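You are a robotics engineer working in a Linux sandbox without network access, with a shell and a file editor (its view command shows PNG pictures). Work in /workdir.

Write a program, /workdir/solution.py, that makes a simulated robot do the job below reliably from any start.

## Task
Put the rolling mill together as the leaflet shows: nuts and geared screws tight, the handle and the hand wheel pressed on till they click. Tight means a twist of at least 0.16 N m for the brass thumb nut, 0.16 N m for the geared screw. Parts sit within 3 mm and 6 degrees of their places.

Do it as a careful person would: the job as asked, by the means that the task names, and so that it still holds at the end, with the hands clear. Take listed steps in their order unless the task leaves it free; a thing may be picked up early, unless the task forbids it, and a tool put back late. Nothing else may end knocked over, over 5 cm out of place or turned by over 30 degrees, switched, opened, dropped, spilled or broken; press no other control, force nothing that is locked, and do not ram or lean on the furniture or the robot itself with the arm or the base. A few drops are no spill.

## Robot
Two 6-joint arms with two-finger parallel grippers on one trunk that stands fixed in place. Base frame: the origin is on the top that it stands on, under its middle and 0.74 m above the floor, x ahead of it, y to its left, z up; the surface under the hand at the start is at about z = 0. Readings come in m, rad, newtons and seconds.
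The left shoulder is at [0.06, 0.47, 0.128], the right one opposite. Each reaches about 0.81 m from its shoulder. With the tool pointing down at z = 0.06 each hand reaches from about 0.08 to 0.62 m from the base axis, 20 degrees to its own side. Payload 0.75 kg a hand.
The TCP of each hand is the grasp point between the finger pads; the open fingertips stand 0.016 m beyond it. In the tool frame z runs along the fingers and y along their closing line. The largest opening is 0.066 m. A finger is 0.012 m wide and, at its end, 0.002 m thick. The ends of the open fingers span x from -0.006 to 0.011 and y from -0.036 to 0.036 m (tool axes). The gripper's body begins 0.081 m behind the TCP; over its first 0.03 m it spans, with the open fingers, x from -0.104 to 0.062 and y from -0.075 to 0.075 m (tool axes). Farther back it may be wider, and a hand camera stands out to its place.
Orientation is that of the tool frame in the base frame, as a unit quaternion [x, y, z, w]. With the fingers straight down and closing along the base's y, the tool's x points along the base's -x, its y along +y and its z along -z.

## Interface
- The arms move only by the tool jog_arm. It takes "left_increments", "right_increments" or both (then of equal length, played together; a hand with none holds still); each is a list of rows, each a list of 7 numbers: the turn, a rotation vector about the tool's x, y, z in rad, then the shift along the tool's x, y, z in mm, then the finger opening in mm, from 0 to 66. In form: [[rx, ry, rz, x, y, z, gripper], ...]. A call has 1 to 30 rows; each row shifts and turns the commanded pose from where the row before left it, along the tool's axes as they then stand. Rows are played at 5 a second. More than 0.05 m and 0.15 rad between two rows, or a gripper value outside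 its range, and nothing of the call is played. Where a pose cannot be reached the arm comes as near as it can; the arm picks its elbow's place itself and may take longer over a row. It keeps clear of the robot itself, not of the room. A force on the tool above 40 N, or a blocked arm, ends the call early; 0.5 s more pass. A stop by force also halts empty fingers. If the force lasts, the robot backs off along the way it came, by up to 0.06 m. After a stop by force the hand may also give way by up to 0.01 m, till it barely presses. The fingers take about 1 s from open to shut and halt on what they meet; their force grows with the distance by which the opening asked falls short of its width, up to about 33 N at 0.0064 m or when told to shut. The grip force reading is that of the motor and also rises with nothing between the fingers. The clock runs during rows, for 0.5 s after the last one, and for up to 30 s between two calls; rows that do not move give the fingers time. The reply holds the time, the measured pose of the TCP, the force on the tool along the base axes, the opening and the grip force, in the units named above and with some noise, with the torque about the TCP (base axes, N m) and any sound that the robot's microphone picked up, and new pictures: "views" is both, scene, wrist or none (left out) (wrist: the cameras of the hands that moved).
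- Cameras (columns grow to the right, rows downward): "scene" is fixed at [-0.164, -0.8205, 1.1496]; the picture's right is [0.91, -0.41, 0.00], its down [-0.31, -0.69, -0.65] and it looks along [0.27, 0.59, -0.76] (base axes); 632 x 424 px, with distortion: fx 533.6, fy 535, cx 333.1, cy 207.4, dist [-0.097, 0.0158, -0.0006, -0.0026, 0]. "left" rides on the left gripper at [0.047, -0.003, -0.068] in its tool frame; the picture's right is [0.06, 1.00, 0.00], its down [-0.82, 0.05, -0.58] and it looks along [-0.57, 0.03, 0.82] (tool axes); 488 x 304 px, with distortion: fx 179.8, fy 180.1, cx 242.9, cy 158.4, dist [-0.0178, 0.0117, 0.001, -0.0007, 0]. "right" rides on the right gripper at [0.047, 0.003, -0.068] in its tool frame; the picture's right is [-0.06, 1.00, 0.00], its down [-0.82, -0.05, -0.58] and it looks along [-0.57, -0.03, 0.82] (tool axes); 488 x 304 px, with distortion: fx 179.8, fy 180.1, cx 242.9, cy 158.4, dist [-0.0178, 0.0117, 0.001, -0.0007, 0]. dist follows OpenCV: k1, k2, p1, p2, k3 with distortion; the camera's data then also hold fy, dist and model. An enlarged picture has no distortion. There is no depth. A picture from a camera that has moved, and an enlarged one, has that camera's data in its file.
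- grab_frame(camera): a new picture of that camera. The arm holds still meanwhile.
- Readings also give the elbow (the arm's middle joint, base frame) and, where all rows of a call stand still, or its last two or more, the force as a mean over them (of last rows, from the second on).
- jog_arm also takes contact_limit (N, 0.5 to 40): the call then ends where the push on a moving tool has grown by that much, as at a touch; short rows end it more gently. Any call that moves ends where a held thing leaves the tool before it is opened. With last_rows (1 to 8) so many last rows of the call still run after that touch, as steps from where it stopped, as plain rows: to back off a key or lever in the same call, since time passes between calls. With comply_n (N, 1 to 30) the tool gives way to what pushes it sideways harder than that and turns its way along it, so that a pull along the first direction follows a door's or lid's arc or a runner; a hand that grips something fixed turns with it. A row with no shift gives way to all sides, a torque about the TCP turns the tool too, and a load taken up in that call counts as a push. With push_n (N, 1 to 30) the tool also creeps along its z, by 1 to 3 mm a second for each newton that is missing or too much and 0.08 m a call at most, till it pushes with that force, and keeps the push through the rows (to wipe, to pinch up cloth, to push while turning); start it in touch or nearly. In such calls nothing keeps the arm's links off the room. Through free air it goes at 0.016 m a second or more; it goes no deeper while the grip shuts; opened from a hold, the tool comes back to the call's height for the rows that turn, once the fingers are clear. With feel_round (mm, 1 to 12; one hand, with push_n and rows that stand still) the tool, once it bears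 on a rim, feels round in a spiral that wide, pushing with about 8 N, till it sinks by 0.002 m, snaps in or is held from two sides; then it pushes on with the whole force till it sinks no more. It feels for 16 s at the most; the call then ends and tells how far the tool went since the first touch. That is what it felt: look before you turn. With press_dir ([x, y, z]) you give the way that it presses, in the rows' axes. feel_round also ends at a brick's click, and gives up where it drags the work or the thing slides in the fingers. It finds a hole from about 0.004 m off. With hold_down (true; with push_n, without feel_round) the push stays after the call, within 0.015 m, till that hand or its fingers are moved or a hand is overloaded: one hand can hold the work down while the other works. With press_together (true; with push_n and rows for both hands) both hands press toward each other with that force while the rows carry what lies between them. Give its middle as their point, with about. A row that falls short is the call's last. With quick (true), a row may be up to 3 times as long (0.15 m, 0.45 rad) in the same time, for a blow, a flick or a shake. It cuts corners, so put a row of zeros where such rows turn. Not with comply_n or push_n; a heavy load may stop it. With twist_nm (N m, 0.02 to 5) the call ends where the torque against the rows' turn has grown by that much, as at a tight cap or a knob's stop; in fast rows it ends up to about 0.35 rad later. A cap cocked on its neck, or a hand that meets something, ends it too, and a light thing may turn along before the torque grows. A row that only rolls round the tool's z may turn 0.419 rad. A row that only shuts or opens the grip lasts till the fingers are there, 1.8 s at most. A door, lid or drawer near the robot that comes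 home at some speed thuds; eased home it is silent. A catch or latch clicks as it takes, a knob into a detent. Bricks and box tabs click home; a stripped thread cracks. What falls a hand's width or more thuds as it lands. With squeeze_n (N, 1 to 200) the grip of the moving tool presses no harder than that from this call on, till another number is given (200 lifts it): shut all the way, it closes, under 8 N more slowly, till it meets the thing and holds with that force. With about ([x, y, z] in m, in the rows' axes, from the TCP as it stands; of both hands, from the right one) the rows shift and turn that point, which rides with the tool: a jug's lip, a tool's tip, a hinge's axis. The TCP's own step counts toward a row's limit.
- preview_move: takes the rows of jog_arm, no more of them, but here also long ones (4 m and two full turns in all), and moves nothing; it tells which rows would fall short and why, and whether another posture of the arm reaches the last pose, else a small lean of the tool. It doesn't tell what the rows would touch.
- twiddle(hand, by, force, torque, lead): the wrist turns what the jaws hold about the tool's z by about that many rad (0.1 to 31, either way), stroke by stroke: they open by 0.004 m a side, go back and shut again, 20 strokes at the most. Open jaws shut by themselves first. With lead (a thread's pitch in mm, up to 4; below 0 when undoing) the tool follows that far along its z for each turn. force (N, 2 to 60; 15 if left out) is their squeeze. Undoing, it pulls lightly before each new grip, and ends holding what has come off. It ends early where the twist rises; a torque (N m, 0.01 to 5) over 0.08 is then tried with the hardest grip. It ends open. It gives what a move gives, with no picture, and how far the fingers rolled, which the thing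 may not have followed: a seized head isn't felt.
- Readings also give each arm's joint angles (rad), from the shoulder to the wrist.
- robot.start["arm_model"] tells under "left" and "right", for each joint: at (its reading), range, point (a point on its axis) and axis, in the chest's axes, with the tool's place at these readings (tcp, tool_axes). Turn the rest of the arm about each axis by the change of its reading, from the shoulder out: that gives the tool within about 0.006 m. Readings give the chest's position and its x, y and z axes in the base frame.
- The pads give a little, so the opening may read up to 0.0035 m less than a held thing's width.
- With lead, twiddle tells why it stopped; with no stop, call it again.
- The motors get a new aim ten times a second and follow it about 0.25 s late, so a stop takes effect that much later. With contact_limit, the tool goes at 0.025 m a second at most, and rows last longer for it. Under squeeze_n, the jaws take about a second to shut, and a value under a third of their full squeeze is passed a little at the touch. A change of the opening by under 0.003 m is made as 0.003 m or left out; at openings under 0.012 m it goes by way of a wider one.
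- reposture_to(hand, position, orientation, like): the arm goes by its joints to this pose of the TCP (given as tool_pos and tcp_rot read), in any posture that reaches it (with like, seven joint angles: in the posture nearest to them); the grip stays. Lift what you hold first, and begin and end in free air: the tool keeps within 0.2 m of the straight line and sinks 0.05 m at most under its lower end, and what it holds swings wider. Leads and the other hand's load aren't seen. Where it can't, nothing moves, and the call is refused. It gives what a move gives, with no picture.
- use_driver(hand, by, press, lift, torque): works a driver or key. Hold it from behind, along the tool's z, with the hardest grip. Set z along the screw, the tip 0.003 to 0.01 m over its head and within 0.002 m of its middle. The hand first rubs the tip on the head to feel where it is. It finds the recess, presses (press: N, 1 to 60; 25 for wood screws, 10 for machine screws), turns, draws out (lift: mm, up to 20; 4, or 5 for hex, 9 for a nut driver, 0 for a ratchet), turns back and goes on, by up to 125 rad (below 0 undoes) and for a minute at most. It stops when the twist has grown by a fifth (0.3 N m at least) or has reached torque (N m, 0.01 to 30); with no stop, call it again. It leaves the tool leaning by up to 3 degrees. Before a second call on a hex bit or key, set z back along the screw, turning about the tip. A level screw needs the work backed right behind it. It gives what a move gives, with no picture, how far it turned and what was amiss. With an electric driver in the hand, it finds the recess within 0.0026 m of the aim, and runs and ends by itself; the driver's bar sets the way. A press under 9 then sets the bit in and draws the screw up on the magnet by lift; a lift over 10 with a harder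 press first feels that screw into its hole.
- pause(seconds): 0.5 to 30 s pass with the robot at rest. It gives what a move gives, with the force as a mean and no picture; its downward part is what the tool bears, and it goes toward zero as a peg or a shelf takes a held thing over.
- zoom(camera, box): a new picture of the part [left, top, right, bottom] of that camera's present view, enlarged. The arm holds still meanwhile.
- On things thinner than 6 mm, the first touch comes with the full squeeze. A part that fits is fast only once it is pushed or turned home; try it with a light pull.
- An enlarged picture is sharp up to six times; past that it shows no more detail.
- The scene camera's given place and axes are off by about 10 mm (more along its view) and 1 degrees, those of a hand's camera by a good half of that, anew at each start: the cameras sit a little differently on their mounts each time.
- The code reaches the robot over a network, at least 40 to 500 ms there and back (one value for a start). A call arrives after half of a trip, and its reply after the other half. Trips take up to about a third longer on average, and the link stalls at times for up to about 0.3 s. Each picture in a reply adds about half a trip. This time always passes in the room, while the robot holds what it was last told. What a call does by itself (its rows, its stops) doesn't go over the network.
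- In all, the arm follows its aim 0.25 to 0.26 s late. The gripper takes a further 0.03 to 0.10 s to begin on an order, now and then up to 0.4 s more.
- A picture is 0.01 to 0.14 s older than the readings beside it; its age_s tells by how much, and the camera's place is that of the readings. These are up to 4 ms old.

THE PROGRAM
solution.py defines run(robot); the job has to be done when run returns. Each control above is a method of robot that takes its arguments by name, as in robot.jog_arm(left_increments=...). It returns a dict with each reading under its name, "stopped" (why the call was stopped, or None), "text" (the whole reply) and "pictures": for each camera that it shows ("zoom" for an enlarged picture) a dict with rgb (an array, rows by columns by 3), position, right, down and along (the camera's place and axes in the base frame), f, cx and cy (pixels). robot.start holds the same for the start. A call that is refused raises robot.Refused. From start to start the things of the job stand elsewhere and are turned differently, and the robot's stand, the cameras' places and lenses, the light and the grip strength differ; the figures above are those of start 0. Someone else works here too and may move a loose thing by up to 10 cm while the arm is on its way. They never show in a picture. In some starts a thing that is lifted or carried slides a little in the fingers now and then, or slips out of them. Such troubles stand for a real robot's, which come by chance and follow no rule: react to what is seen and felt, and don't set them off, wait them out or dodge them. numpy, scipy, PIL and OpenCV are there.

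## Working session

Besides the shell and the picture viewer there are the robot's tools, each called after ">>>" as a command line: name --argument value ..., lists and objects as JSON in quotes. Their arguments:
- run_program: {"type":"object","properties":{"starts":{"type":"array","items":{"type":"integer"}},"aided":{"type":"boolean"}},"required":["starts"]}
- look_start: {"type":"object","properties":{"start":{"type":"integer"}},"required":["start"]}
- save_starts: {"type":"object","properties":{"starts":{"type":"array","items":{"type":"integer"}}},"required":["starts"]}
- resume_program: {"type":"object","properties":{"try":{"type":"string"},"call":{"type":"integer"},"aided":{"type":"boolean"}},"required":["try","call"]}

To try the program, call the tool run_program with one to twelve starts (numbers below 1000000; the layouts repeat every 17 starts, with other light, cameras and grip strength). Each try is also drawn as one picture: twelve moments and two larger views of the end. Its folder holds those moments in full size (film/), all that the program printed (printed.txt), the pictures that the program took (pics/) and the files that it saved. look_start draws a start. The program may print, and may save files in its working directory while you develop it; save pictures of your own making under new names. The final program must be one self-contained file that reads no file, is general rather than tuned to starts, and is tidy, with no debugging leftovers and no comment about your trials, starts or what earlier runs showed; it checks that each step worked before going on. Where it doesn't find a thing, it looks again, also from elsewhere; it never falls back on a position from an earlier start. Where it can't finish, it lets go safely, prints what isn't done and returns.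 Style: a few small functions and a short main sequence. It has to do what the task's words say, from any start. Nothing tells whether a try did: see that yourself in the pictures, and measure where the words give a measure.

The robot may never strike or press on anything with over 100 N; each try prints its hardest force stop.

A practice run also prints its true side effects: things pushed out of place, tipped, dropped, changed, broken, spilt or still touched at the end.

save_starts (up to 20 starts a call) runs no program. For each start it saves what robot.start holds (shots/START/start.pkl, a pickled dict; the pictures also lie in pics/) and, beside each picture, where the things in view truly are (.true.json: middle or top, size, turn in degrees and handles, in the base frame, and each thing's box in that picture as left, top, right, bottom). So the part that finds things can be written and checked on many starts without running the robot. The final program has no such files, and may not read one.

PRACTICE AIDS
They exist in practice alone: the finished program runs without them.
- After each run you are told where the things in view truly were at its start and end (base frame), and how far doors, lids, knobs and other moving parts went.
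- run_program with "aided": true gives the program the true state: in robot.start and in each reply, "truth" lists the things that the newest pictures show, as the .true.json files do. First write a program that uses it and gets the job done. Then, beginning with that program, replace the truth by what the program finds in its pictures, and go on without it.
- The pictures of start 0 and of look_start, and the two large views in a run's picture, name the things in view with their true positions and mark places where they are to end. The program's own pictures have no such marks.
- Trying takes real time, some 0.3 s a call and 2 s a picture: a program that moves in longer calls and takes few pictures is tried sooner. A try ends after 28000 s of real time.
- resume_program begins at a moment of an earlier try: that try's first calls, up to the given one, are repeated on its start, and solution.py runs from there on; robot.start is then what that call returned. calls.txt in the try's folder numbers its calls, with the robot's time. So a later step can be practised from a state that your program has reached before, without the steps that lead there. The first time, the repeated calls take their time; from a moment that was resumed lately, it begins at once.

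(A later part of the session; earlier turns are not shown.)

>>> run_program --starts '[0,4,5,12,13,14,15,16]'

```text
start 0: the program crashed; ended at 169 s after 83 calls; force stops 0; side effects: none; picture: runs/021_start0/film.png
truly, at the start (base frame, m): mill frame middle [0.279, 0.048, 0.073], turned -95.0 degrees; short bronze bearing middle [0.15, 0.169, 0.011], turned 75.0 degrees; tall bronze bearing middle [0.424, -0.039, 0.018], turned -80.0 degrees; black pressure block middle [0.142, 0.228, 0.009], turned -108.0 degrees; short bronze bearing middle [0.188, 0.521, 0.011], turned 25.0 degrees; tall bronze bearing middle [0.406, 0.106, 0.018], turned 41.0 degrees; black pressure block middle [0.522, 0.302, 0.009], turned 99.0 degrees; plain roller middle [0.383, 0.304, 0.032], turned -180.0 degrees; grooved roller middle [0.445, 0.317, 0.032], turned -180.0 degrees; gear guard middle [0.276, 0.413, 0.058], turned -90.0 degrees; feed table middle [0.374, -0.431, 0.033], turned -95.0 degrees; red bridge middle [0.432, -0.157, 0.03], turned -90.0 degrees; mill washer middle [0.281, -0.197, 0.018], turned -90.0 degrees; mill washer middle [0.239, -0.197, 0.018], turned -90.0 degrees; brass gear middle [0.142, -0.237, 0.015], turned 160.0 degrees; brass thumb nut middle [0.276, -0.239, 0.016], turned -83.0 degrees
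truly, at the end (base frame, m): mill frame middle [0.279, 0.048, 0.073], turned -95.0 degrees; short bronze bearing middle [0.15, 0.169, 0.011], turned 75.0 degrees; tall bronze bearing middle [0.424, -0.039, 0.018], turned -80.0 degrees; black pressure block middle [0.142, 0.228, 0.009], turned -108.0 degrees; short bronze bearing middle [0.188, 0.521, 0.011], turned 25.0 degrees; tall bronze bearing middle [0.406, 0.106, 0.018], turned 41.0 degrees; black pressure block middle [0.522, 0.302, 0.009], turned 99.0 degrees; plain roller middle [0.383, 0.304, 0.032], turned -180.0 degrees; grooved roller middle [0.445, 0.317, 0.032], turned -180.0 degrees; gear guard middle [0.276, 0.413, 0.058], turned -90.0 degrees; feed table middle [0.374, -0.431, 0.033], turned -95.0 degrees; red bridge middle [0.432, -0.157, 0.03], turned -90.0 degrees; mill washer middle [0.281, -0.197, 0.018], turned -90.0 degrees; mill washer middle [0.239, -0.197, 0.018], turned -90.0 degrees; brass gear middle [0.142, -0.237, 0.015], turned 160.0 degrees; brass thumb nut middle [0.276, -0.239, 0.016], turned -83.0 degrees
Traceback (most recent call last):
  File "solution.py", line 2257, in run
    cell = restore(robot)
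  File "solution.py", line 2230, in restore
    start_up(cell); checkpoint(cell, 'start'); return cell
    ~~~~~~~~^^^^^^
  File "solution.py", line 1727, in start_up
    fixtures, wall = find_fixtures(views, cell.frame)
                     ~~~~~~~~~~~~~^^^^^^^^^^^^^^^^^^^
  File "solution.py", line 1104, in find_fixtures
    found.append(max((weigh(kind, T, lying(kind, T, (3, 3, 0.5), (0.3, 0.3, 1.5)), views, [frame], 5) for _, T in poses),
                 ~~~^^^^^^^^^^^^^^^^^^^^^^^^^^^^^^^^^^^^^^^^^^^^^^^^^^^^^^^^^^^^^^^^^^^^^^^^^^^^^^^^^^^^^^^^^^^^^^^^^^^^^
ValueError: max() iterable argument is empty

start 4: the program crashed; ended at 157 s after 83 calls; force stops 0; side effects: none; picture: runs/021_start4/film.png
truly, at the start (base frame, m): mill frame middle [0.318, -0.011, 0.073], turned -87.0 degrees; short bronze bearing middle [0.189, 0.006, 0.011], turned 175.0 degrees; tall bronze bearing middle [0.523, 0.285, 0.018], turned -22.0 degrees; black pressure block middle [0.461, 0.074, 0.009], turned -126.0 degrees; short bronze bearing middle [0.438, -0.02, 0.011], turned -103.0 degrees; tall bronze bearing middle [0.106, 0.028, 0.018], turned 87.0 degrees; black pressure block middle [0.202, 0.48, 0.009], turned 161.0 degrees; plain roller middle [0.383, 0.254, 0.032], turned -180.0 degrees; grooved roller middle [0.445, 0.267, 0.032], turned -180.0 degrees; gear guard middle [0.276, 0.363, 0.058], turned -90.0 degrees; feed table middle [0.577, -0.306, 0.033], turned 28.0 degrees; red bridge middle [0.429, -0.225, 0.03], turned -90.0 degrees; brass gear middle [0.119, -0.233, 0.015], turned 7.0 degrees; brass thumb nut middle [0.426, -0.099, 0.007], turned 145.0 degrees; geared screw middle [0.246, -0.458, 0.026], turned 105.0 degrees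; brass thumb nut middle [0.406, -0.499, 0.007], turned -135.0 degrees
truly, at the end (base frame, m): mill frame middle [0.318, -0.011, 0.073], turned -87.0 degrees; short bronze bearing middle [0.189, 0.006, 0.011], turned 175.0 degrees; tall bronze bearing middle [0.523, 0.285, 0.018], turned -22.0 degrees; black pressure block middle [0.461, 0.074, 0.009], turned -126.0 degrees; short bronze bearing middle [0.438, -0.02, 0.011], turned -103.0 degrees; tall bronze bearing middle [0.106, 0.028, 0.018], turned 87.0 degrees; black pressure block middle [0.202, 0.48, 0.009], turned 161.0 degrees; plain roller middle [0.383, 0.254, 0.032], turned -180.0 degrees; grooved roller middle [0.445, 0.267, 0.032], turned -180.0 degrees; gear guard middle [0.276, 0.363, 0.058], turned -90.0 degrees; feed table middle [0.577, -0.306, 0.033], turned 28.0 degrees; red bridge middle [0.429, -0.225, 0.03], turned -90.0 degrees; mill washer middle [0.278, -0.265, 0.018], turned -90.0 degrees; mill washer middle [0.236, -0.265, 0.018], turned -90.0 degrees; brass gear middle [0.119, -0.233, 0.015], turned 7.0 degrees; brass thumb nut middle [0.426, -0.099, 0.007], turned 145.0 degrees
Traceback (most recent call last):
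  File "solution.py", line 2257, in run
    cell = restore(robot)
  File "solution.py", line 2230, in restore
    start_up(cell); checkpoint(cell, 'start'); return cell
    ~~~~~~~~^^^^^^
  File "solution.py", line 1727, in start_up
    fixtures, wall = find_fixtures(views, cell.frame)
                     ~~~~~~~~~~~~~^^^^^^^^^^^^^^^^^^^
  File "solution.py", line 1104, in find_fixtures
    found.append(max((weigh(kind, T, lying(kind, T, (3, 3, 0.5), (0.3, 0.3, 1.5)), views, [frame], 5) for _, T in poses),
                 ~~~^^^^^^^^^^^^^^^^^^^^^^^^^^^^^^^^^^^^^^^^^^^^^^^^^^^^^^^^^^^^^^^^^^^^^^^^^^^^^^^^^^^^^^^^^^^^^^^^^^^^^
ValueError: max() iterable argument is empty

start 5: the program crashed; ended at 148 s after 83 calls; force stops 0; side effects: none; picture: runs/021_start5/film.png
truly, at the start (base frame, m): mill frame middle [0.302, 0.031, 0.073], turned -94.0 degrees; short bronze bearing middle [0.431, 0.111, 0.011], turned 52.0 degrees; tall bronze bearing middle [0.294, 0.348, 0.027], turned 1.0 degrees; black pressure block middle [0.095, 0.248, 0.009], turned 1.0 degrees; short bronze bearing middle [0.215, 0.513, 0.011], turned 12.0 degrees; tall bronze bearing middle [0.347, 0.167, 0.023], turned 9.0 degrees; black pressure block middle [0.172, 0.131, 0.009], turned -99.0 degrees; plain roller middle [0.383, 0.304, 0.032], turned -180.0 degrees; grooved roller middle [0.445, 0.317, 0.032], turned -180.0 degrees; gear guard middle [0.276, 0.413, 0.058], turned -90.0 degrees; feed table middle [0.228, -0.381, 0.023], turned -105.0 degrees; red bridge middle [0.429, -0.175, 0.03], turned -90.0 degrees; mill washer middle [0.278, -0.215, 0.018], turned -90.0 degrees; mill washer middle [0.236, -0.215, 0.018], turned -90.0 degrees; brass gear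 middle [0.256, -0.41, 0.015], turned -58.0 degrees; brass thumb nut middle [0.149, 0.035, 0.007], turned -129.0 degrees
truly, at the end (base frame, m): mill frame middle [0.302, 0.031, 0.073], turned -94.0 degrees; short bronze bearing middle [0.431, 0.111, 0.011], turned 52.0 degrees; tall bronze bearing middle [0.294, 0.348, 0.027], turned 1.0 degrees; black pressure block middle [0.095, 0.248, 0.009], turned 1.0 degrees; short bronze bearing middle [0.215, 0.513, 0.011], turned 12.0 degrees; tall bronze bearing middle [0.347, 0.167, 0.023], turned 9.0 degrees; black pressure block middle [0.172, 0.131, 0.009], turned -99.0 degrees; plain roller middle [0.383, 0.304, 0.032], turned -180.0 degrees; grooved roller middle [0.445, 0.317, 0.032], turned -180.0 degrees; gear guard middle [0.276, 0.413, 0.058], turned -90.0 degrees; feed table middle [0.228, -0.381, 0.023], turned -105.0 degrees; red bridge middle [0.429, -0.175, 0.03], turned -90.0 degrees; mill washer middle [0.278, -0.215, 0.018], turned -90.0 degrees; mill washer middle [0.236, -0.215, 0.018], turned -90.0 degrees; brass gear middle [0.256, -0.41, 0.015], turned -58.0 degrees; brass thumb nut middle [0.149, 0.035, 0.007], turned -129.0 degrees
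Traceback (most recent call last):
  File "solution.py", line 2257, in run
    cell = restore(robot)
  File "solution.py", line 2230, in restore
    start_up(cell); checkpoint(cell, 'start'); return cell
    ~~~~~~~~^^^^^^
  File "solution.py", line 1727, in start_up
    fixtures, wall = find_fixtures(views, cell.frame)
                     ~~~~~~~~~~~~~^^^^^^^^^^^^^^^^^^^
  File "solution.py", line 1104, in find_fixtures
    found.append(max((weigh(kind, T, lying(kind, T, (3, 3, 0.5), (0.3, 0.3, 1.5)), views, [frame], 5) for _, T in poses),
                 ~~~^^^^^^^^^^^^^^^^^^^^^^^^^^^^^^^^^^^^^^^^^^^^^^^^^^^^^^^^^^^^^^^^^^^^^^^^^^^^^^^^^^^^^^^^^^^^^^^^^^^^^
ValueError: max() iterable argument is empty

start 12: the program crashed; ended at 150 s after 83 calls; force stops 0; side effects: none; picture: runs/021_start12/film.png
truly, at the start (base frame, m): mill frame middle [0.299, 0.044, 0.073], turned -88.0 degrees; short bronze bearing middle [0.16, 0.033, 0.011], turned -144.0 degrees; tall bronze bearing middle [0.468, 0.159, 0.023], turned 1.0 degrees; black pressure block middle [0.296, 0.231, 0.018], turned -112.0 degrees; short bronze bearing middle [0.243, 0.504, 0.011], turned -21.0 degrees; tall bronze bearing middle [0.13, 0.297, 0.018], turned -23.0 degrees; black pressure block middle [0.105, 0.164, 0.009], turned -118.0 degrees; plain roller middle [0.388, 0.305, 0.032], turned 180.0 degrees; grooved roller middle [0.45, 0.318, 0.032], turned 180.0 degrees; gear guard middle [0.281, 0.414, 0.058], turned -90.0 degrees; feed table middle [0.414, -0.161, 0.042], turned -1.0 degrees; red bridge middle [0.57, -0.269, 0.021], turned -136.0 degrees; mill washer middle [0.278, -0.215, 0.018], turned -90.0 degrees; mill washer middle [0.236, -0.215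, 0.018], turned -90.0 degrees; brass gear middle [0.092, -0.124, 0.015], turned 154.0 degrees; brass thumb nut middle [0.396, -0.286, 0.016], turned 26.0 degrees
truly, at the end (base frame, m): mill frame middle [0.299, 0.044, 0.073], turned -88.0 degrees; short bronze bearing middle [0.16, 0.033, 0.011], turned -144.0 degrees; tall bronze bearing middle [0.468, 0.159, 0.023], turned 1.0 degrees; black pressure block middle [0.296, 0.231, 0.018], turned -112.0 degrees; short bronze bearing middle [0.243, 0.504, 0.011], turned -21.0 degrees; tall bronze bearing middle [0.13, 0.297, 0.018], turned -23.0 degrees; black pressure block middle [0.105, 0.164, 0.009], turned -118.0 degrees; plain roller middle [0.388, 0.305, 0.032], turned 180.0 degrees; grooved roller middle [0.45, 0.318, 0.032], turned 180.0 degrees; gear guard middle [0.281, 0.414, 0.058], turned -90.0 degrees; feed table middle [0.414, -0.161, 0.042], turned -1.0 degrees; red bridge middle [0.57, -0.269, 0.021], turned -136.0 degrees; mill washer middle [0.278, -0.215, 0.018], turned -90.0 degrees; mill washer middle [0.236, -0.215, 0.018], turned -90.0 degrees; brass gear middle [0.092, -0.124, 0.015], turned 154.0 degrees; brass thumb nut middle [0.396, -0.286, 0.016], turned 26.0 degrees
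Traceback (most recent call last):
  File "solution.py", line 2257, in run
    cell = restore(robot)
  File "solution.py", line 2230, in restore
    start_up(cell); checkpoint(cell, 'start'); return cell
    ~~~~~~~~^^^^^^
  File "solution.py", line 1727, in start_up
    fixtures, wall = find_fixtures(views, cell.frame)
                     ~~~~~~~~~~~~~^^^^^^^^^^^^^^^^^^^
  File "solution.py", line 1104, in find_fixtures
    found.append(max((weigh(kind, T, lying(kind, T, (3, 3, 0.5), (0.3, 0.3, 1.5)), views, [frame], 5) for _, T in poses),
                 ~~~^^^^^^^^^^^^^^^^^^^^^^^^^^^^^^^^^^^^^^^^^^^^^^^^^^^^^^^^^^^^^^^^^^^^^^^^^^^^^^^^^^^^^^^^^^^^^^^^^^^^^
ValueError: max() iterable argument is empty

start 13: the program crashed; ended at 171 s after 84 calls; force stops 0; side effects: none; picture: runs/021_start13/film.png
truly, at the start (base frame, m): mill frame middle [0.307, 0.036, 0.073], turned -96.0 degrees; short bronze bearing middle [0.461, -0.035, 0.011], turned 162.0 degrees; tall bronze bearing middle [0.303, 0.241, 0.027], turned -21.0 degrees; black pressure block middle [0.454, 0.059, 0.009], turned 124.0 degrees; short bronze bearing middle [0.368, 0.543, 0.011], turned 111.0 degrees; tall bronze bearing middle [0.385, 0.45, 0.027], turned 16.0 degrees; black pressure block middle [0.195, 0.091, 0.009], turned 147.0 degrees; plain roller middle [0.389, 0.313, 0.032], turned 178.0 degrees; grooved roller middle [0.451, 0.324, 0.032], turned 178.0 degrees; gear guard middle [0.286, 0.426, 0.058], turned -92.0 degrees; red bridge middle [0.458, -0.199, 0.03], turned 86.0 degrees; mill washer middle [0.278, -0.215, 0.018], turned -90.0 degrees; mill washer middle [0.236, -0.215, 0.018], turned -90.0 degrees; brass gear middle [0.26, -0.396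, 0.015], turned 15.0 degrees; brass thumb nut middle [0.113, 0.08, 0.007], turned -104.0 degrees; geared screw middle [0.343, -0.376, 0.026], turned -176.0 degrees
truly, at the end (base frame, m): mill frame middle [0.307, 0.036, 0.073], turned -96.0 degrees; short bronze bearing middle [0.461, -0.035, 0.011], turned 162.0 degrees; tall bronze bearing middle [0.303, 0.241, 0.027], turned -21.0 degrees; black pressure block middle [0.454, 0.059, 0.009], turned 124.0 degrees; short bronze bearing middle [0.368, 0.543, 0.011], turned 111.0 degrees; tall bronze bearing middle [0.385, 0.45, 0.027], turned 16.0 degrees; black pressure block middle [0.195, 0.091, 0.009], turned 147.0 degrees; plain roller middle [0.389, 0.313, 0.032], turned 178.0 degrees; grooved roller middle [0.451, 0.324, 0.032], turned 178.0 degrees; gear guard middle [0.286, 0.426, 0.058], turned -92.0 degrees; feed table middle [0.543, -0.322, 0.033], turned 132.0 degrees; red bridge middle [0.458, -0.199, 0.03], turned 86.0 degrees; mill washer middle [0.278, -0.215, 0.018], turned -90.0 degrees; mill washer middle [0.236, -0.215, 0.018], turned -90.0 degrees; brass gear middle [0.26, -0.396, 0.015], turned 15.0 degrees; brass thumb nut middle [0.113, 0.08, 0.007], turned -104.0 degrees
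Traceback (most recent call last):
  File "solution.py", line 2257, in run
    cell = restore(robot)
  File "solution.py", line 2230, in restore
    start_up(cell); checkpoint(cell, 'start'); return cell
    ~~~~~~~~^^^^^^
  File "solution.py", line 1727, in start_up
    fixtures, wall = find_fixtures(views, cell.frame)
                     ~~~~~~~~~~~~~^^^^^^^^^^^^^^^^^^^
  File "solution.py", line 1104, in find_fixtures
    found.append(max((weigh(kind, T, lying(kind, T, (3, 3, 0.5), (0.3, 0.3, 1.5)), views, [frame], 5) for _, T in poses),
                 ~~~^^^^^^^^^^^^^^^^^^^^^^^^^^^^^^^^^^^^^^^^^^^^^^^^^^^^^^^^^^^^^^^^^^^^^^^^^^^^^^^^^^^^^^^^^^^^^^^^^^^^^
ValueError: max() iterable argument is empty

start 14: the program crashed; ended at 140 s after 83 calls; force stops 0; side effects: none; picture: runs/021_start14/film.png
truly, at the start (base frame, m): mill frame middle [0.304, 0.04, 0.073], turned -90.0 degrees; short bronze bearing middle [0.097, 0.267, 0.011], turned 103.0 degrees; tall bronze bearing middle [0.438, 0.424, 0.027], turned 66.0 degrees; black pressure block middle [0.472, 0.19, 0.018], turned 11.0 degrees; short bronze bearing middle [0.416, 0.054, 0.011], turned 75.0 degrees; tall bronze bearing middle [0.154, 0.192, 0.018], turned 127.0 degrees; black pressure block middle [0.191, 0.112, 0.009], turned -60.0 degrees; plain roller middle [0.399, 0.303, 0.032], turned 178.0 degrees; grooved roller middle [0.461, 0.315, 0.032], turned 178.0 degrees; gear guard middle [0.295, 0.416, 0.058], turned -92.0 degrees; feed table middle [0.567, -0.25, 0.033], turned -95.0 degrees; red bridge middle [0.429, -0.175, 0.03], turned -90.0 degrees; mill washer middle [0.278, -0.215, 0.018], turned -90.0 degrees; mill washer middle [0.236, -0.215, 0.018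], turned -90.0 degrees; brass gear middle [0.141, -0.201, 0.015], turned 96.0 degrees; brass thumb nut middle [0.181, 0.006, 0.007], turned 53.0 degrees
truly, at the end (base frame, m): mill frame middle [0.304, 0.04, 0.073], turned -90.0 degrees; short bronze bearing middle [0.097, 0.267, 0.011], turned 103.0 degrees; tall bronze bearing middle [0.438, 0.424, 0.027], turned 66.0 degrees; black pressure block middle [0.472, 0.19, 0.018], turned 11.0 degrees; short bronze bearing middle [0.416, 0.054, 0.011], turned 75.0 degrees; tall bronze bearing middle [0.154, 0.192, 0.018], turned 127.0 degrees; black pressure block middle [0.191, 0.112, 0.009], turned -60.0 degrees; plain roller middle [0.399, 0.303, 0.032], turned 178.0 degrees; grooved roller middle [0.461, 0.315, 0.032], turned 178.0 degrees; gear guard middle [0.295, 0.416, 0.058], turned -92.0 degrees; feed table middle [0.567, -0.25, 0.033], turned -95.0 degrees; red bridge middle [0.429, -0.175, 0.03], turned -90.0 degrees; mill washer middle [0.278, -0.215, 0.018], turned -90.0 degrees; mill washer middle [0.236, -0.215, 0.018], turned -90.0 degrees; brass gear middle [0.141, -0.201, 0.015], turned 96.0 degrees; brass thumb nut middle [0.181, 0.006, 0.007], turned 53.0 degrees
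Traceback (most recent call last):
  File "solution.py", line 2257, in run
    cell = restore(robot)
  File "solution.py", line 2230, in restore
    start_up(cell); checkpoint(cell, 'start'); return cell
    ~~~~~~~~^^^^^^
  File "solution.py", line 1727, in start_up
    fixtures, wall = find_fixtures(views, cell.frame)
                     ~~~~~~~~~~~~~^^^^^^^^^^^^^^^^^^^
  File "solution.py", line 1104, in find_fixtures
    found.append(max((weigh(kind, T, lying(kind, T, (3, 3, 0.5), (0.3, 0.3, 1.5)), views, [frame], 5) for _, T in poses),
                 ~~~^^^^^^^^^^^^^^^^^^^^^^^^^^^^^^^^^^^^^^^^^^^^^^^^^^^^^^^^^^^^^^^^^^^^^^^^^^^^^^^^^^^^^^^^^^^^^^^^^^^^^
ValueError: max() iterable argument is empty

start 15: the program crashed; ended at 144 s after 85 calls; force stops 0; side effects: none; picture: runs/021_start15/film.png
truly, at the start (base frame, m): mill frame middle [0.278, 0.029, 0.073], turned -94.0 degrees; short bronze bearing middle [0.207, 0.517, 0.011], turned -73.0 degrees; tall bronze bearing middle [0.397, 0.174, 0.023], turned -5.0 degrees; black pressure block middle [0.324, 0.276, 0.018], turned -42.0 degrees; short bronze bearing middle [0.141, -0.049, 0.011], turned -157.0 degrees; tall bronze bearing middle [0.455, 0.081, 0.018], turned 32.0 degrees; black pressure block middle [0.13, 0.211, 0.009], turned -134.0 degrees; plain roller middle [0.383, 0.304, 0.032], turned -180.0 degrees; grooved roller middle [0.445, 0.317, 0.032], turned -180.0 degrees; gear guard middle [0.276, 0.413, 0.058], turned -90.0 degrees; feed table middle [0.047, -0.176, 0.033], turned 32.0 degrees; red bridge middle [0.446, -0.171, 0.03], turned -90.0 degrees; mill washer middle [0.295, -0.21, 0.018], turned -90.0 degrees; mill washer middle [0.253, -0.21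, 0.018], turned -90.0 degrees; brass gear middle [0.424, -0.404, 0.015], turned 90.0 degrees; brass thumb nut middle [0.123, -0.119, 0.007], turned -32.0 degrees
truly, at the end (base frame, m): mill frame middle [0.278, 0.029, 0.073], turned -94.0 degrees; short bronze bearing middle [0.207, 0.517, 0.011], turned -73.0 degrees; tall bronze bearing middle [0.397, 0.174, 0.023], turned -5.0 degrees; black pressure block middle [0.324, 0.276, 0.018], turned -42.0 degrees; short bronze bearing middle [0.141, -0.049, 0.011], turned -157.0 degrees; tall bronze bearing middle [0.455, 0.081, 0.018], turned 32.0 degrees; black pressure block middle [0.13, 0.211, 0.009], turned -134.0 degrees; plain roller middle [0.383, 0.304, 0.032], turned -180.0 degrees; grooved roller middle [0.445, 0.317, 0.032], turned -180.0 degrees; gear guard middle [0.276, 0.413, 0.058], turned -90.0 degrees; feed table middle [0.047, -0.176, 0.033], turned 32.0 degrees; red bridge middle [0.446, -0.171, 0.03], turned -90.0 degrees; mill washer middle [0.295, -0.21, 0.018], turned -90.0 degrees; mill washer middle [0.253, -0.21, 0.018], turned -90.0 degrees; brass gear middle [0.424, -0.404, 0.015], turned 90.0 degrees; brass thumb nut middle [0.123, -0.119, 0.007], turned -32.0 degrees
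Traceback (most recent call last):
  File "solution.py", line 2257, in run
    cell = restore(robot)
  File "solution.py", line 2230, in restore
    start_up(cell); checkpoint(cell, 'start'); return cell
    ~~~~~~~~^^^^^^
  File "solution.py", line 1727, in start_up
    fixtures, wall = find_fixtures(views, cell.frame)
                     ~~~~~~~~~~~~~^^^^^^^^^^^^^^^^^^^
  File "solution.py", line 1104, in find_fixtures
    found.append(max((weigh(kind, T, lying(kind, T, (3, 3, 0.5), (0.3, 0.3, 1.5)), views, [frame], 5) for _, T in poses),
                 ~~~^^^^^^^^^^^^^^^^^^^^^^^^^^^^^^^^^^^^^^^^^^^^^^^^^^^^^^^^^^^^^^^^^^^^^^^^^^^^^^^^^^^^^^^^^^^^^^^^^^^^^
ValueError: max() iterable argument is empty

start 16: the program crashed; ended at 135 s after 83 calls; force stops 0; side effects: none; picture: runs/021_start16/film.png
truly, at the start (base frame, m): mill frame middle [0.309, 0.018, 0.073], turned -91.0 degrees; short bronze bearing middle [0.156, 0.049, 0.011], turned -126.0 degrees; tall bronze bearing middle [0.325, 0.507, 0.018], turned -13.0 degrees; black pressure block middle [0.245, 0.489, 0.009], turned -52.0 degrees; short bronze bearing middle [0.26, 0.222, 0.02], turned 33.0 degrees; tall bronze bearing middle [0.427, 0.412, 0.027], turned -172.0 degrees; black pressure block middle [0.042, 0.277, 0.009], turned -111.0 degrees; plain roller middle [0.4, 0.282, 0.032], turned -178.0 degrees; grooved roller middle [0.462, 0.297, 0.032], turned -178.0 degrees; gear guard middle [0.29, 0.387, 0.058], turned -88.0 degrees; feed table middle [0.115, -0.096, 0.033], turned 91.0 degrees; red bridge middle [0.429, -0.175, 0.03], turned -90.0 degrees; mill washer middle [0.278, -0.215, 0.018], turned -90.0 degrees; mill washer middle [0.236, -0.215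, 0.018], turned -90.0 degrees; brass gear middle [0.362, -0.374, 0.022], turned -145.0 degrees; brass thumb nut middle [0.184, -0.005, 0.007], turned -170.0 degrees
truly, at the end (base frame, m): mill frame middle [0.309, 0.018, 0.073], turned -91.0 degrees; short bronze bearing middle [0.156, 0.049, 0.011], turned -126.0 degrees; tall bronze bearing middle [0.325, 0.507, 0.018], turned -13.0 degrees; black pressure block middle [0.245, 0.489, 0.009], turned -52.0 degrees; short bronze bearing middle [0.26, 0.222, 0.02], turned 33.0 degrees; tall bronze bearing middle [0.427, 0.412, 0.027], turned -172.0 degrees; black pressure block middle [0.042, 0.277, 0.009], turned -111.0 degrees; plain roller middle [0.4, 0.282, 0.032], turned -178.0 degrees; grooved roller middle [0.462, 0.297, 0.032], turned -178.0 degrees; gear guard middle [0.29, 0.387, 0.058], turned -88.0 degrees; feed table middle [0.115, -0.096, 0.033], turned 91.0 degrees; red bridge middle [0.429, -0.175, 0.03], turned -90.0 degrees; mill washer middle [0.278, -0.215, 0.018], turned -90.0 degrees; mill washer middle [0.236, -0.215, 0.018], turned -90.0 degrees; brass gear middle [0.362, -0.374, 0.022], turned -145.0 degrees; brass thumb nut middle [0.184, -0.005, 0.007], turned -170.0 degrees
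Traceback (most recent call last):
  File "solution.py", line 2257, in run
    cell = restore(robot)
  File "solution.py", line 2230, in restore
    start_up(cell); checkpoint(cell, 'start'); return cell
    ~~~~~~~~^^^^^^
  File "solution.py", line 1727, in start_up
    fixtures, wall = find_fixtures(views, cell.frame)
                     ~~~~~~~~~~~~~^^^^^^^^^^^^^^^^^^^
  File "solution.py", line 1104, in find_fixtures
    found.append(max((weigh(kind, T, lying(kind, T, (3, 3, 0.5), (0.3, 0.3, 1.5)), views, [frame], 5) for _, T in poses),
                 ~~~^^^^^^^^^^^^^^^^^^^^^^^^^^^^^^^^^^^^^^^^^^^^^^^^^^^^^^^^^^^^^^^^^^^^^^^^^^^^^^^^^^^^^^^^^^^^^^^^^^^^^
ValueError: max() iterable argument is empty
```

```bash
cd /workdir; ls; ls dev; wc -l dev/*.py; cat dev/mk.sh
```

```text
dev
montage.py
pics
runs
shots
solution.py
start0
arm.py
cal1.pkl
cal1.py
cal2.py
calib.py
devlib.py
dry.py
e1.py
e2.py
e3.py
e4.py
e5.py
e6.py
e7.py
ed.py
explore_lib.py
fr1.py
geom.py
grasp.py
harness.py
head.py
kin.py
kin2.py
kinds.py
kinem.py
lib.py
logger.py
lv.py
m_blocks.py
m_board.py
m_cog.py
m_cog2.py
m_fing.py
m_frame.py
m_han.py
m_leaf.py
m_rest.py
meas2.py
measure.py
mk.sh
mock.py
o.sh
old
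parts.py
plan.py
plot.py
sag.py
sag2.py
sag3.py
sag4.py
shape.py
showlog.py
sight.py
start.py
steps.py
survey.py
sv.py
t1.py
t10.py
t11.py
t12.py
t13.py
t14.py
t15.py
t2.py
t3.py
t4.py
t5.py
t6.py
t7.py
t8.py
t9.py
tp.py
tp2.py
view.py
world.py
world0.pkl
world1.pkl
world10.pkl
world11.pkl
world12.pkl
world13.pkl
world14.pkl
world2.pkl
world3.pkl
world4.pkl
world5.pkl
world6.pkl
world7.pkl
world8.pkl
world9.pkl
x1.py
x2.py
x3.py
x4.py
   196 dev/arm.py
    20 dev/cal1.py
    25 dev/cal2.py
   101 dev/calib.py
    28 dev/devlib.py
    20 dev/dry.py
    14 dev/e1.py
    17 dev/e2.py
    33 dev/e3.py
    28 dev/e4.py
    21 dev/e5.py
    40 dev/e6.py
    81 dev/e7.py
     2 dev/ed.py
    68 dev/explore_lib.py
    19 dev/fr1.py
    47 dev/geom.py
   159 dev/grasp.py
    94 dev/harness.py
     9 dev/head.py
    31 dev/kin.py
    25 dev/kin2.py
    87 dev/kinds.py
    51 dev/kinem.py
    54 dev/lib.py
    23 dev/logger.py
    13 dev/lv.py
    21 dev/m_blocks.py
    48 dev/m_board.py
    13 dev/m_cog.py
    33 dev/m_cog2.py
    32 dev/m_fing.py
    23 dev/m_frame.py
    28 dev/m_han.py
    15 dev/m_leaf.py
    55 dev/m_rest.py
    45 dev/meas2.py
    56 dev/measure.py
    23 dev/mock.py
   199 dev/parts.py
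   388 dev/plan.py
    13 dev/plot.py
    20 dev/sag.py
    24 dev/sag2.py
    41 dev/sag3.py
    29 dev/sag4.py
   129 dev/shape.py
    16 dev/showlog.py
    57 dev/sight.py
   143 dev/start.py
    38 dev/steps.py
   250 dev/survey.py
     9 dev/sv.py
    10 dev/t1.py
    17 dev/t10.py
    11 dev/t11.py
    34 dev/t12.py
    13 dev/t13.py
    15 dev/t14.py
    17 dev/t15.py
    10 dev/t2.py
    21 dev/t3.py
    14 dev/t4.py
    11 dev/t5.py
    16 dev/t6.py
    12 dev/t7.py
    11 dev/t8.py
    14 dev/t9.py
    23 dev/tp.py
    20 dev/tp2.py
   144 dev/view.py
   161 dev/world.py
    81 dev/x1.py
    21 dev/x2.py
    23 dev/x3.py
     7 dev/x4.py
  3760 total
#!/bin/bash
# mk.sh experiment.py -> solution.py with the harness
cd /workdir/dev; cat head.py geom.py kinem.py shape.py view.py parts.py kinds.py arm.py calib.py survey.py sight.py grasp.py world.py steps.py start.py plan.py harness.py "$@" > ../solution.py
```

```bash
cd /workdir/dev; cat survey.py
```

```text
# ---------------------------------------------------------------- finding things in pictures from above

class Survey:
    """The edges of several pictures, laid over each other at any height above the table. Rows run along x.
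    What the `hiding` things cover is left out, and so are the edges of the `explained` ones."""
    CORNER, CELL, SIZE = np.array([-60.0, -640.0]), 2.0, (400, 660)

    def __init__(self, views, hiding, explained=()):
        self.layers, self.levels = [], {}
        for view in views:
            ground = apply(inv(view.camera), self.grid(2))
            pixels = view.project(ground).astype(np.float32)
            flat = View(dict(rgb=cv2.remap(view.rgb, pixels, None, cv2.INTER_LINEAR, borderMode=cv2.BORDER_REFLECT), f=1, cx=0, cy=0))
            coarse = apply(inv(view.camera), self.grid(0.25))
            free = view.shows(coarse)
            for shape, seen in view.blockers(hiding):
                free[free] = ~shape.hides(apply(inv(seen), coarse[free]), inv(seen)[:3, 3])
            free = cv2.resize(cv2.erode(free.astype(np.float32), np.ones((3, 3))), self.SIZE[::-1])
            eye, unknown = view.camera[:3, 3], np.ones(self.SIZE, np.float32)
            for thing in explained:
                points = apply(thing.pose, view.edges(thing.kind.look, inv(view.camera) @ thing.pose, most=1000)[0]) - eye
                cells = ((eye - points * eye[2] / points[:, 2:])[:, :2] - self.CORNER) / self.CELL
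                unknown[tuple(np.clip(cells, 0, np.array(self.SIZE) - 1).astype(int).T)] = 0
            free *= cv2.erode(unknown, np.ones((3, 3)))
            maps = np.dstack([*flat.edge_maps(2, floor=40.0), np.ones(self.SIZE)]) * free[..., None]
            self.layers.append((eye, np.split((255 * maps).astype(np.uint8), 3, axis=2)))

    @classmethod
    def grid(cls, fine=1):
        """Points of the table top, `fine` of them to a cell."""
        x, y = (cls.CORNER[k] + (np.arange(int(cls.SIZE[k] * fine)) + 0.5) * cls.CELL / fine for k in (0, 1))
        return np.dstack(np.broadcast_arrays(x[:, None], y[None, :], 0.0))

    def level(self, z):
        if z not in self.levels:
            total = np.zeros((*self.SIZE, 9), np.uint16)
            for eye, maps in self.layers:
                k, (row, column) = 1 - z / eye[2], (eye[:2] - self.CORNER) / self.CELL - 0.5
                M = np.array([[k, 0, column * (1 - k)], [0, k, row * (1 - k)]])
                total += np.dstack([cv2.warpAffine(np.ascontiguousarray(part), M, self.SIZE[::-1]) for part in maps])
            count = total[..., 8:] / np.float32(255)
            self.levels[z] = np.ascontiguousarray(np.moveaxis(((total[..., :8] + 4) / (count + 0.15)).astype(np.uint8), 2, 0))
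        return self.levels[z]

    def score(self, points, tangents):
        """For each cell, how well these edges are met when they are shifted there: those along their main direction
        and those across it, so that a long line counts for little."""
        totals, (n, m) = np.zeros((2, *self.SIZE), np.uint16), self.SIZE
        angles = np.arctan2(tangents[:, 1], -tangents[:, 0])
        across = (np.cos(2 * angles - np.angle(np.exp(2j * angles).sum())) < 0).astype(int)
        for (i, j, z), way, k in zip(np.round(points / [self.CELL, self.CELL, 4]).astype(int), np.round(angles * 8 / np.pi).astype(int), across):
            totals[k, max(0, -i):n - max(0, i), max(0, -j):m - max(0, j)] += \
                self.level(4 * z)[way % 8, max(0, i):n - max(0, -i), max(0, j):m - max(0, -j)]
        return cv2.sqrt(cv2.multiply(*totals, scale=1 / np.prod(np.bincount(across, minlength=2) + 1) / 255 ** 2, dtype=cv2.CV_32F))

    def propose(self, kind, rest, count, free, headings, raised=None, most=60):
        """(score, pose) for the likeliest places of a kind in one rest, over the free cells; `raised` marks those on a board."""
        shape, eye = kind.rough, 5000 * rest[2, :3]
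        points, tangents = shape.outline(eye)
        keep = np.flatnonzero(~shape.hides(points, eye) & (shape.depth(points + 2.5 * rest[2, :3]) < -0.4) &
                              (np.abs(tangents @ rest[2, :3]) < 0.6) & (apply(rest, points)[:, 2] < 120))
        keep = keep[np.linspace(0, len(keep) - 1, min(most, len(keep))).astype(int)]
        best, which, poses = np.zeros(self.SIZE, np.float32), np.zeros(self.SIZE, np.uint16), []
        for heading, z in itertools.product(headings, (0,) if raised is None else (0, BOARD)):
            poses.append(shift(z=z) @ spin(Z, heading) @ rest)
            score = self.score(apply(poses[-1], points[keep]), tangents[keep] @ poses[-1][:3, :3].T)
            better = (score > best) if raised is None else (score > best) & (raised == (z > 0))
            np.copyto(best, score, where=better)
            np.copyto(which, len(poses) - 1, where=better)
        best *= free
        apart = 13 if kind in PARTS else 101
        peaks = np.argwhere((best == cv2.dilate(best, np.ones((apart, apart)))) & (best > 0.12))
        peaks = peaks[np.argsort(-best[tuple(peaks.T)])[:count]]
        return [(best[i, j], shift(*self.CORNER + (np.array([i, j]) + 0.5) * self.CELL) @ poses[which[i, j]]) for i, j in peaks]


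def lying(kind, T, mm, degrees):
    """The covariance, in the thing's axes, of a pose that is this unsure along and about the table's axes."""
    return carry(spread(mm, degrees), inv(T) @ pose(apply(T, kind.shape.ball[0])))


def weigh(kind, T, covariance, views, hiding, most=4, reach=6):
    """Fit a thing to the views that show it best. It keeps the share of its edges that they all bear out, and the evidence."""
    thing, shown = Thing(kind, T), []
    for view in views:
        seen = inv(view.camera) @ T
        if view.shows(apply(seen, kind.shape.skin[::4])).mean() > 0.2:
            others = view.blockers(hiding)
            shown.append((len(view.edges(kind.look, seen, others, 5000)[0]) * kind.look.pitch + 1, view, inv(view.camera), others))
    shown = sorted(shown, key=lambda each: -each[0])[:most]
    if sum(view.has_colour(kind, back @ T, others) for _, view, back, others in shown) < max(len(shown) / 3, 1):
        return thing
    for allowed, reaches in ((covariance, (reach, reach * 0.6, 2.5)), (lying(kind, T, 1.0, 1.0), (2.5, 2.5))):
        T, stiff, pull, shares = thing.pose, np.linalg.inv(allowed), np.zeros(6), []
        for _, view, back, others in shown:
            got, info, share = view.fit(kind.look, back @ T, allowed, others, reaches)
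            weight = share ** 2 * np.linalg.inv(np.linalg.inv(info + 1e-6 * np.eye(6)) + lying(kind, T, 1.0, 0.4))
            stiff, pull = stiff + weight, pull + weight @ step_of(inv(back @ T) @ got)
            shares.append(share)
        thing.pose = T @ nudge(np.linalg.solve(stiff, pull))
        thing.share = np.average(shares, weights=[each[0] ** 2 * (share + 0.01) for each, share in zip(shown, shares)])
        thing.evidence = (thing.share - 0.42) * np.sqrt(shown[0][0])
        if thing.share < 0.42:
            break
    return thing


def on_board(boards, points):
    return np.any([(np.abs(apply(inv(board.pose), points)[..., :2]) < 135).all(-1) for board in boards], axis=0)


def settled(kind, T, boards):
    """(pose, covariance) for the ways in which a thing may rest about there: flat, or leaning on a board's edge."""
    middle = apply(T, kind.shape.ball[0])
    flat = shift(z=BOARD * on_board(boards, middle) - apply(T, kind.shape.points)[:, 2].min()) @ T
    ways = [(flat, lying(kind, flat, (3, 3, 0.8), (1, 1, 6)))]
    for board in boards:
        local = apply(inv(board.pose), middle)
        axis = int(abs(local[1]) > abs(local[0]))
        if -4 < abs(local[axis]) - 135 < 0.8 * kind.shape.ball[1] and abs(local[1 - axis]) < 150:
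            along = np.cross(Z, board.pose[:3, axis] * np.sign(local[axis]))
            for lean in (12, 20, 28):
                T = pose(middle) @ spin(along, lean) @ pose(-middle) @ flat
                T = shift(z=-apply(T, kind.shape.points)[:, 2].min()) @ T
                ways.append((T, lying(kind, T, (3, 3, 1.5), (4, 4, 6))))
    return [(T @ spin(Z, phase), covariance) for T, covariance in ways for phase in kind.phases]


def clash(part, other):
    """Whether a part would take up the same room as another thing."""
    T, shape = inv(other.pose) @ part.pose, part.kind.shape
    return other.kind.shape.depth(apply(T, 0.7 * shape.skin + 0.3 * shape.ball[0])).max() > 0.5 or other.kind.shape.gap(shape, T) < -4


def find_fixtures(views, frame):
    """The two boards, the leaflet, and the y of the wall's foot."""
    survey, found = Survey(views, [frame]), []
    x, y, _ = np.moveaxis(survey.grid(), 2, 0)
    for kind, free, turn in ((ROLLER_BOARD, abs(y) < 520, 180), (PARTS_BOARD, abs(y) < 520, 180), (LEAFLET, (x > 450) & (abs(y) < 250), 21)):
        poses = survey.propose(kind, kind.rests[0], 4, free, np.arange(-turn, turn, 1.5), most=200)
        found.append(max((weigh(kind, T, lying(kind, T, (3, 3, 0.5), (0.3, 0.3, 1.5)), views, [frame], 5) for _, T in poses),
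                         key=lambda thing: thing.evidence))
    line = (survey.level(0)[0] * (y > 560))[(x[:, 0] > 200) & (x[:, 0] < 640)].mean(0) / 255
    return found, y[0, line.argmax()] if line.max() > 0.15 else NEAREST_WALL


def coloured(kind, proposals, views, hiding):
    """The proposed poses, the likeliest first and twenty at most for one spot, at which the views show the kind's colour."""
    spots, sights = np.zeros((0, 2)), [(view, inv(view.camera), view.blockers(hiding)) for view in views]
    for _, T in sorted(proposals, key=lambda each: -each[0]):
        middle = apply(T, kind.shape.ball[0])[:2]
        if (np.linalg.norm(spots - middle, axis=1) < 20).sum() < 20:
            spots = np.vstack([spots, middle])
            if sum(view.has_colour(kind, back @ T, others) for view, back, others in sights) > (len(views) > 4):
                yield T


def propped(kind, T, things):
    """The pose, raised till the part no longer sinks into any of the things."""
    near = [thing for thing in things if thing.kind.shape.gap(kind.shape, inv(thing.pose) @ T, 1) < 0]
    return next((shift(z=z) @ T for z in range(0, 21, 2)
                 if all(thing.kind.shape.gap(kind.shape, inv(thing.pose) @ shift(z=z) @ T, 1) > -2.5 for thing in near)), T)


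class Finder:
    """Finds the wanted parts (a list of kinds) among the known things. Where a sighting has come to nothing before,
    it has to be the clearer."""

    def __init__(self, views, wanted, known, boards, doubted):
        self.views, self.wanted, self.known, self.boards, self.doubted, self.found = views, list(wanted), known, boards, doubted, []
        self.tall = [thing for thing in known if thing.kind in (FRAME, LEAFLET, GUARD, ROBOT, WALL)]

    def take(self, candidates, solid, least=0.52):
        for thing in sorted(candidates, key=lambda each: -each.evidence):
            doubts = sum(other.kind is thing.kind and np.linalg.norm(other.middle - thing.middle) < 12 for other in self.doubted)
            if thing.share > least + 0.09 * doubts and thing.kind in self.wanted and not any(clash(thing, other) for other in solid + self.found):
                self.wanted.remove(thing.kind)
                self.found.append(thing)

    def free(self):
        """The cells of a survey that lie on the table and over which no part is known."""
        x, y, _ = np.moveaxis(Survey.grid(), 2, 0)
        free = ((x < 660) & (y > -545) & (y < NEAREST_WALL + 20)).astype(np.uint8)
        for thing in self.known + self.found:
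            if thing.kind in PARTS:
                cells = (apply(thing.pose, thing.kind.shape.skin)[:, :2] - Survey.CORNER) / Survey.CELL
                cv2.fillConvexPoly(free, cv2.convexHull(cells[:, ::-1].astype(np.int32)), 0)
        return free

    def in_holders(self):
        places = [(kind, board.pose @ place @ spin(Z, phase)) for board in self.boards for holder, kind, place in HOLDERS
                  if holder is board.kind and kind in self.wanted for phase in kind.phases]
        self.take([weigh(kind, T, lying(kind, T, (2, 2, 1), 2), self.views, self.tall) for kind, T in places],
                  [thing for thing in self.known if thing not in self.boards])

    def at_rest(self):
        """Parts that lie level, or lean on a board's edge."""
        survey = Survey(self.views, self.tall)
        raised = on_board(self.boards, survey.grid())
        for family in ([BRIDGE], [GUARD], [PLAIN, GROOVED], [SHORT, TALL, GEAR], [BLACK, SCREW, HANDLE, WHEEL], [TABLE], [NUT], [WASHER]):
            candidates, free = [], self.free()
            for kind in (kind for kind in family if kind in self.wanted):
                for usual, rest in zip([1, 0, 0, 0], kind.rests):
                    proposals = survey.propose(kind, rest, 30, free, kind.headings(rest, 10), raised)
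                    for T in itertools.islice(coloured(kind, proposals, self.views, self.tall), 5 if usual else 3):
                        for twin in twins(kind) if usual else (kind,):
                            for way in settled(twin, T, self.boards):
                                candidates.append(weigh(twin, *way, self.views, self.tall))
                                candidates[-1].evidence *= 1 if usual else 0.75
            self.take(candidates, self.known, 0.58)
        self.found = [self.tilted(thing) for thing in self.found]

    def tilted(self, thing):
        """A part that fits only roughly, or the same one leaning a little if that fits much better."""
        kind, middle, others = thing.kind, pose(thing.middle), [other for other in self.known + self.found if other is not thing]
        if thing.share > 0.75 or kind in (PLAIN, GROOVED):
            return thing
        poses = [middle @ spin(spin(Z, way)[:3, 0], 16) @ inv(middle) @ thing.pose for way in range(0, 360, 45)]
        poses = [propped(kind, shift(z=-apply(T, kind.shape.points)[:, 2].min()) @ T, others) for T in poses]
        best = self.fitted(kind, poses, 2)[0]
        say('tilted', kind.name, thing.middle.round(), round(thing.share, 2), round(best.share, 2), round(angle(best.pose[:3, 2], Z)))
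        return best if best.share > thing.share + 0.09 else thing

    def fitted(self, kind, poses, count):
        """Parts fitted from the best few of these rough poses, the best first."""
        rough = sorted((weigh(kind, T, lying(kind, T, 3, 7), self.views, self.tall, reach=8) for T in poses), key=lambda each: -each.evidence)
        return sorted((weigh(kind, thing.pose @ spin(Z, phase), lying(kind, thing.pose, 2, 4), self.views, self.tall)
                       for thing in rough[:count] for phase in kind.phases), key=lambda each: -each.evidence)

    def any_way_up(self):
        """Parts that lie on the frame or are propped up on anything."""
        things, hiding = self.known + self.found, [thing for thing in self.tall if thing.kind is not FRAME]
        survey = Survey(self.views, hiding, [thing for thing in things if thing not in hiding])
        for kind in dict.fromkeys(self.wanted):
            free = self.free()
            proposals = [each for rest in kind.leanings() for each in survey.propose(kind, shift(z=4) @ rest, 12, free, kind.headings(rest, 15), most=40)]
            poses = [propped(kind, shift(z=-4) @ T, things) for T in itertools.islice(coloured(kind, proposals, self.views, self.tall), 100)]
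            rough = self.fitted(kind, poses, 5)
            self.take(rough, self.known, 0.56)
            say('odd', kind.name, [(t.middle.round().tolist(), round(float(t.share), 2), round(angle(t.pose[:3, 2], Z))) for t in rough[:5]])


def find_parts(*arguments):
    finder = Finder(*arguments)
    for stage in (finder.in_holders, finder.at_rest, finder.any_way_up):
        if finder.wanted:
            stage()
    return finder.found
```

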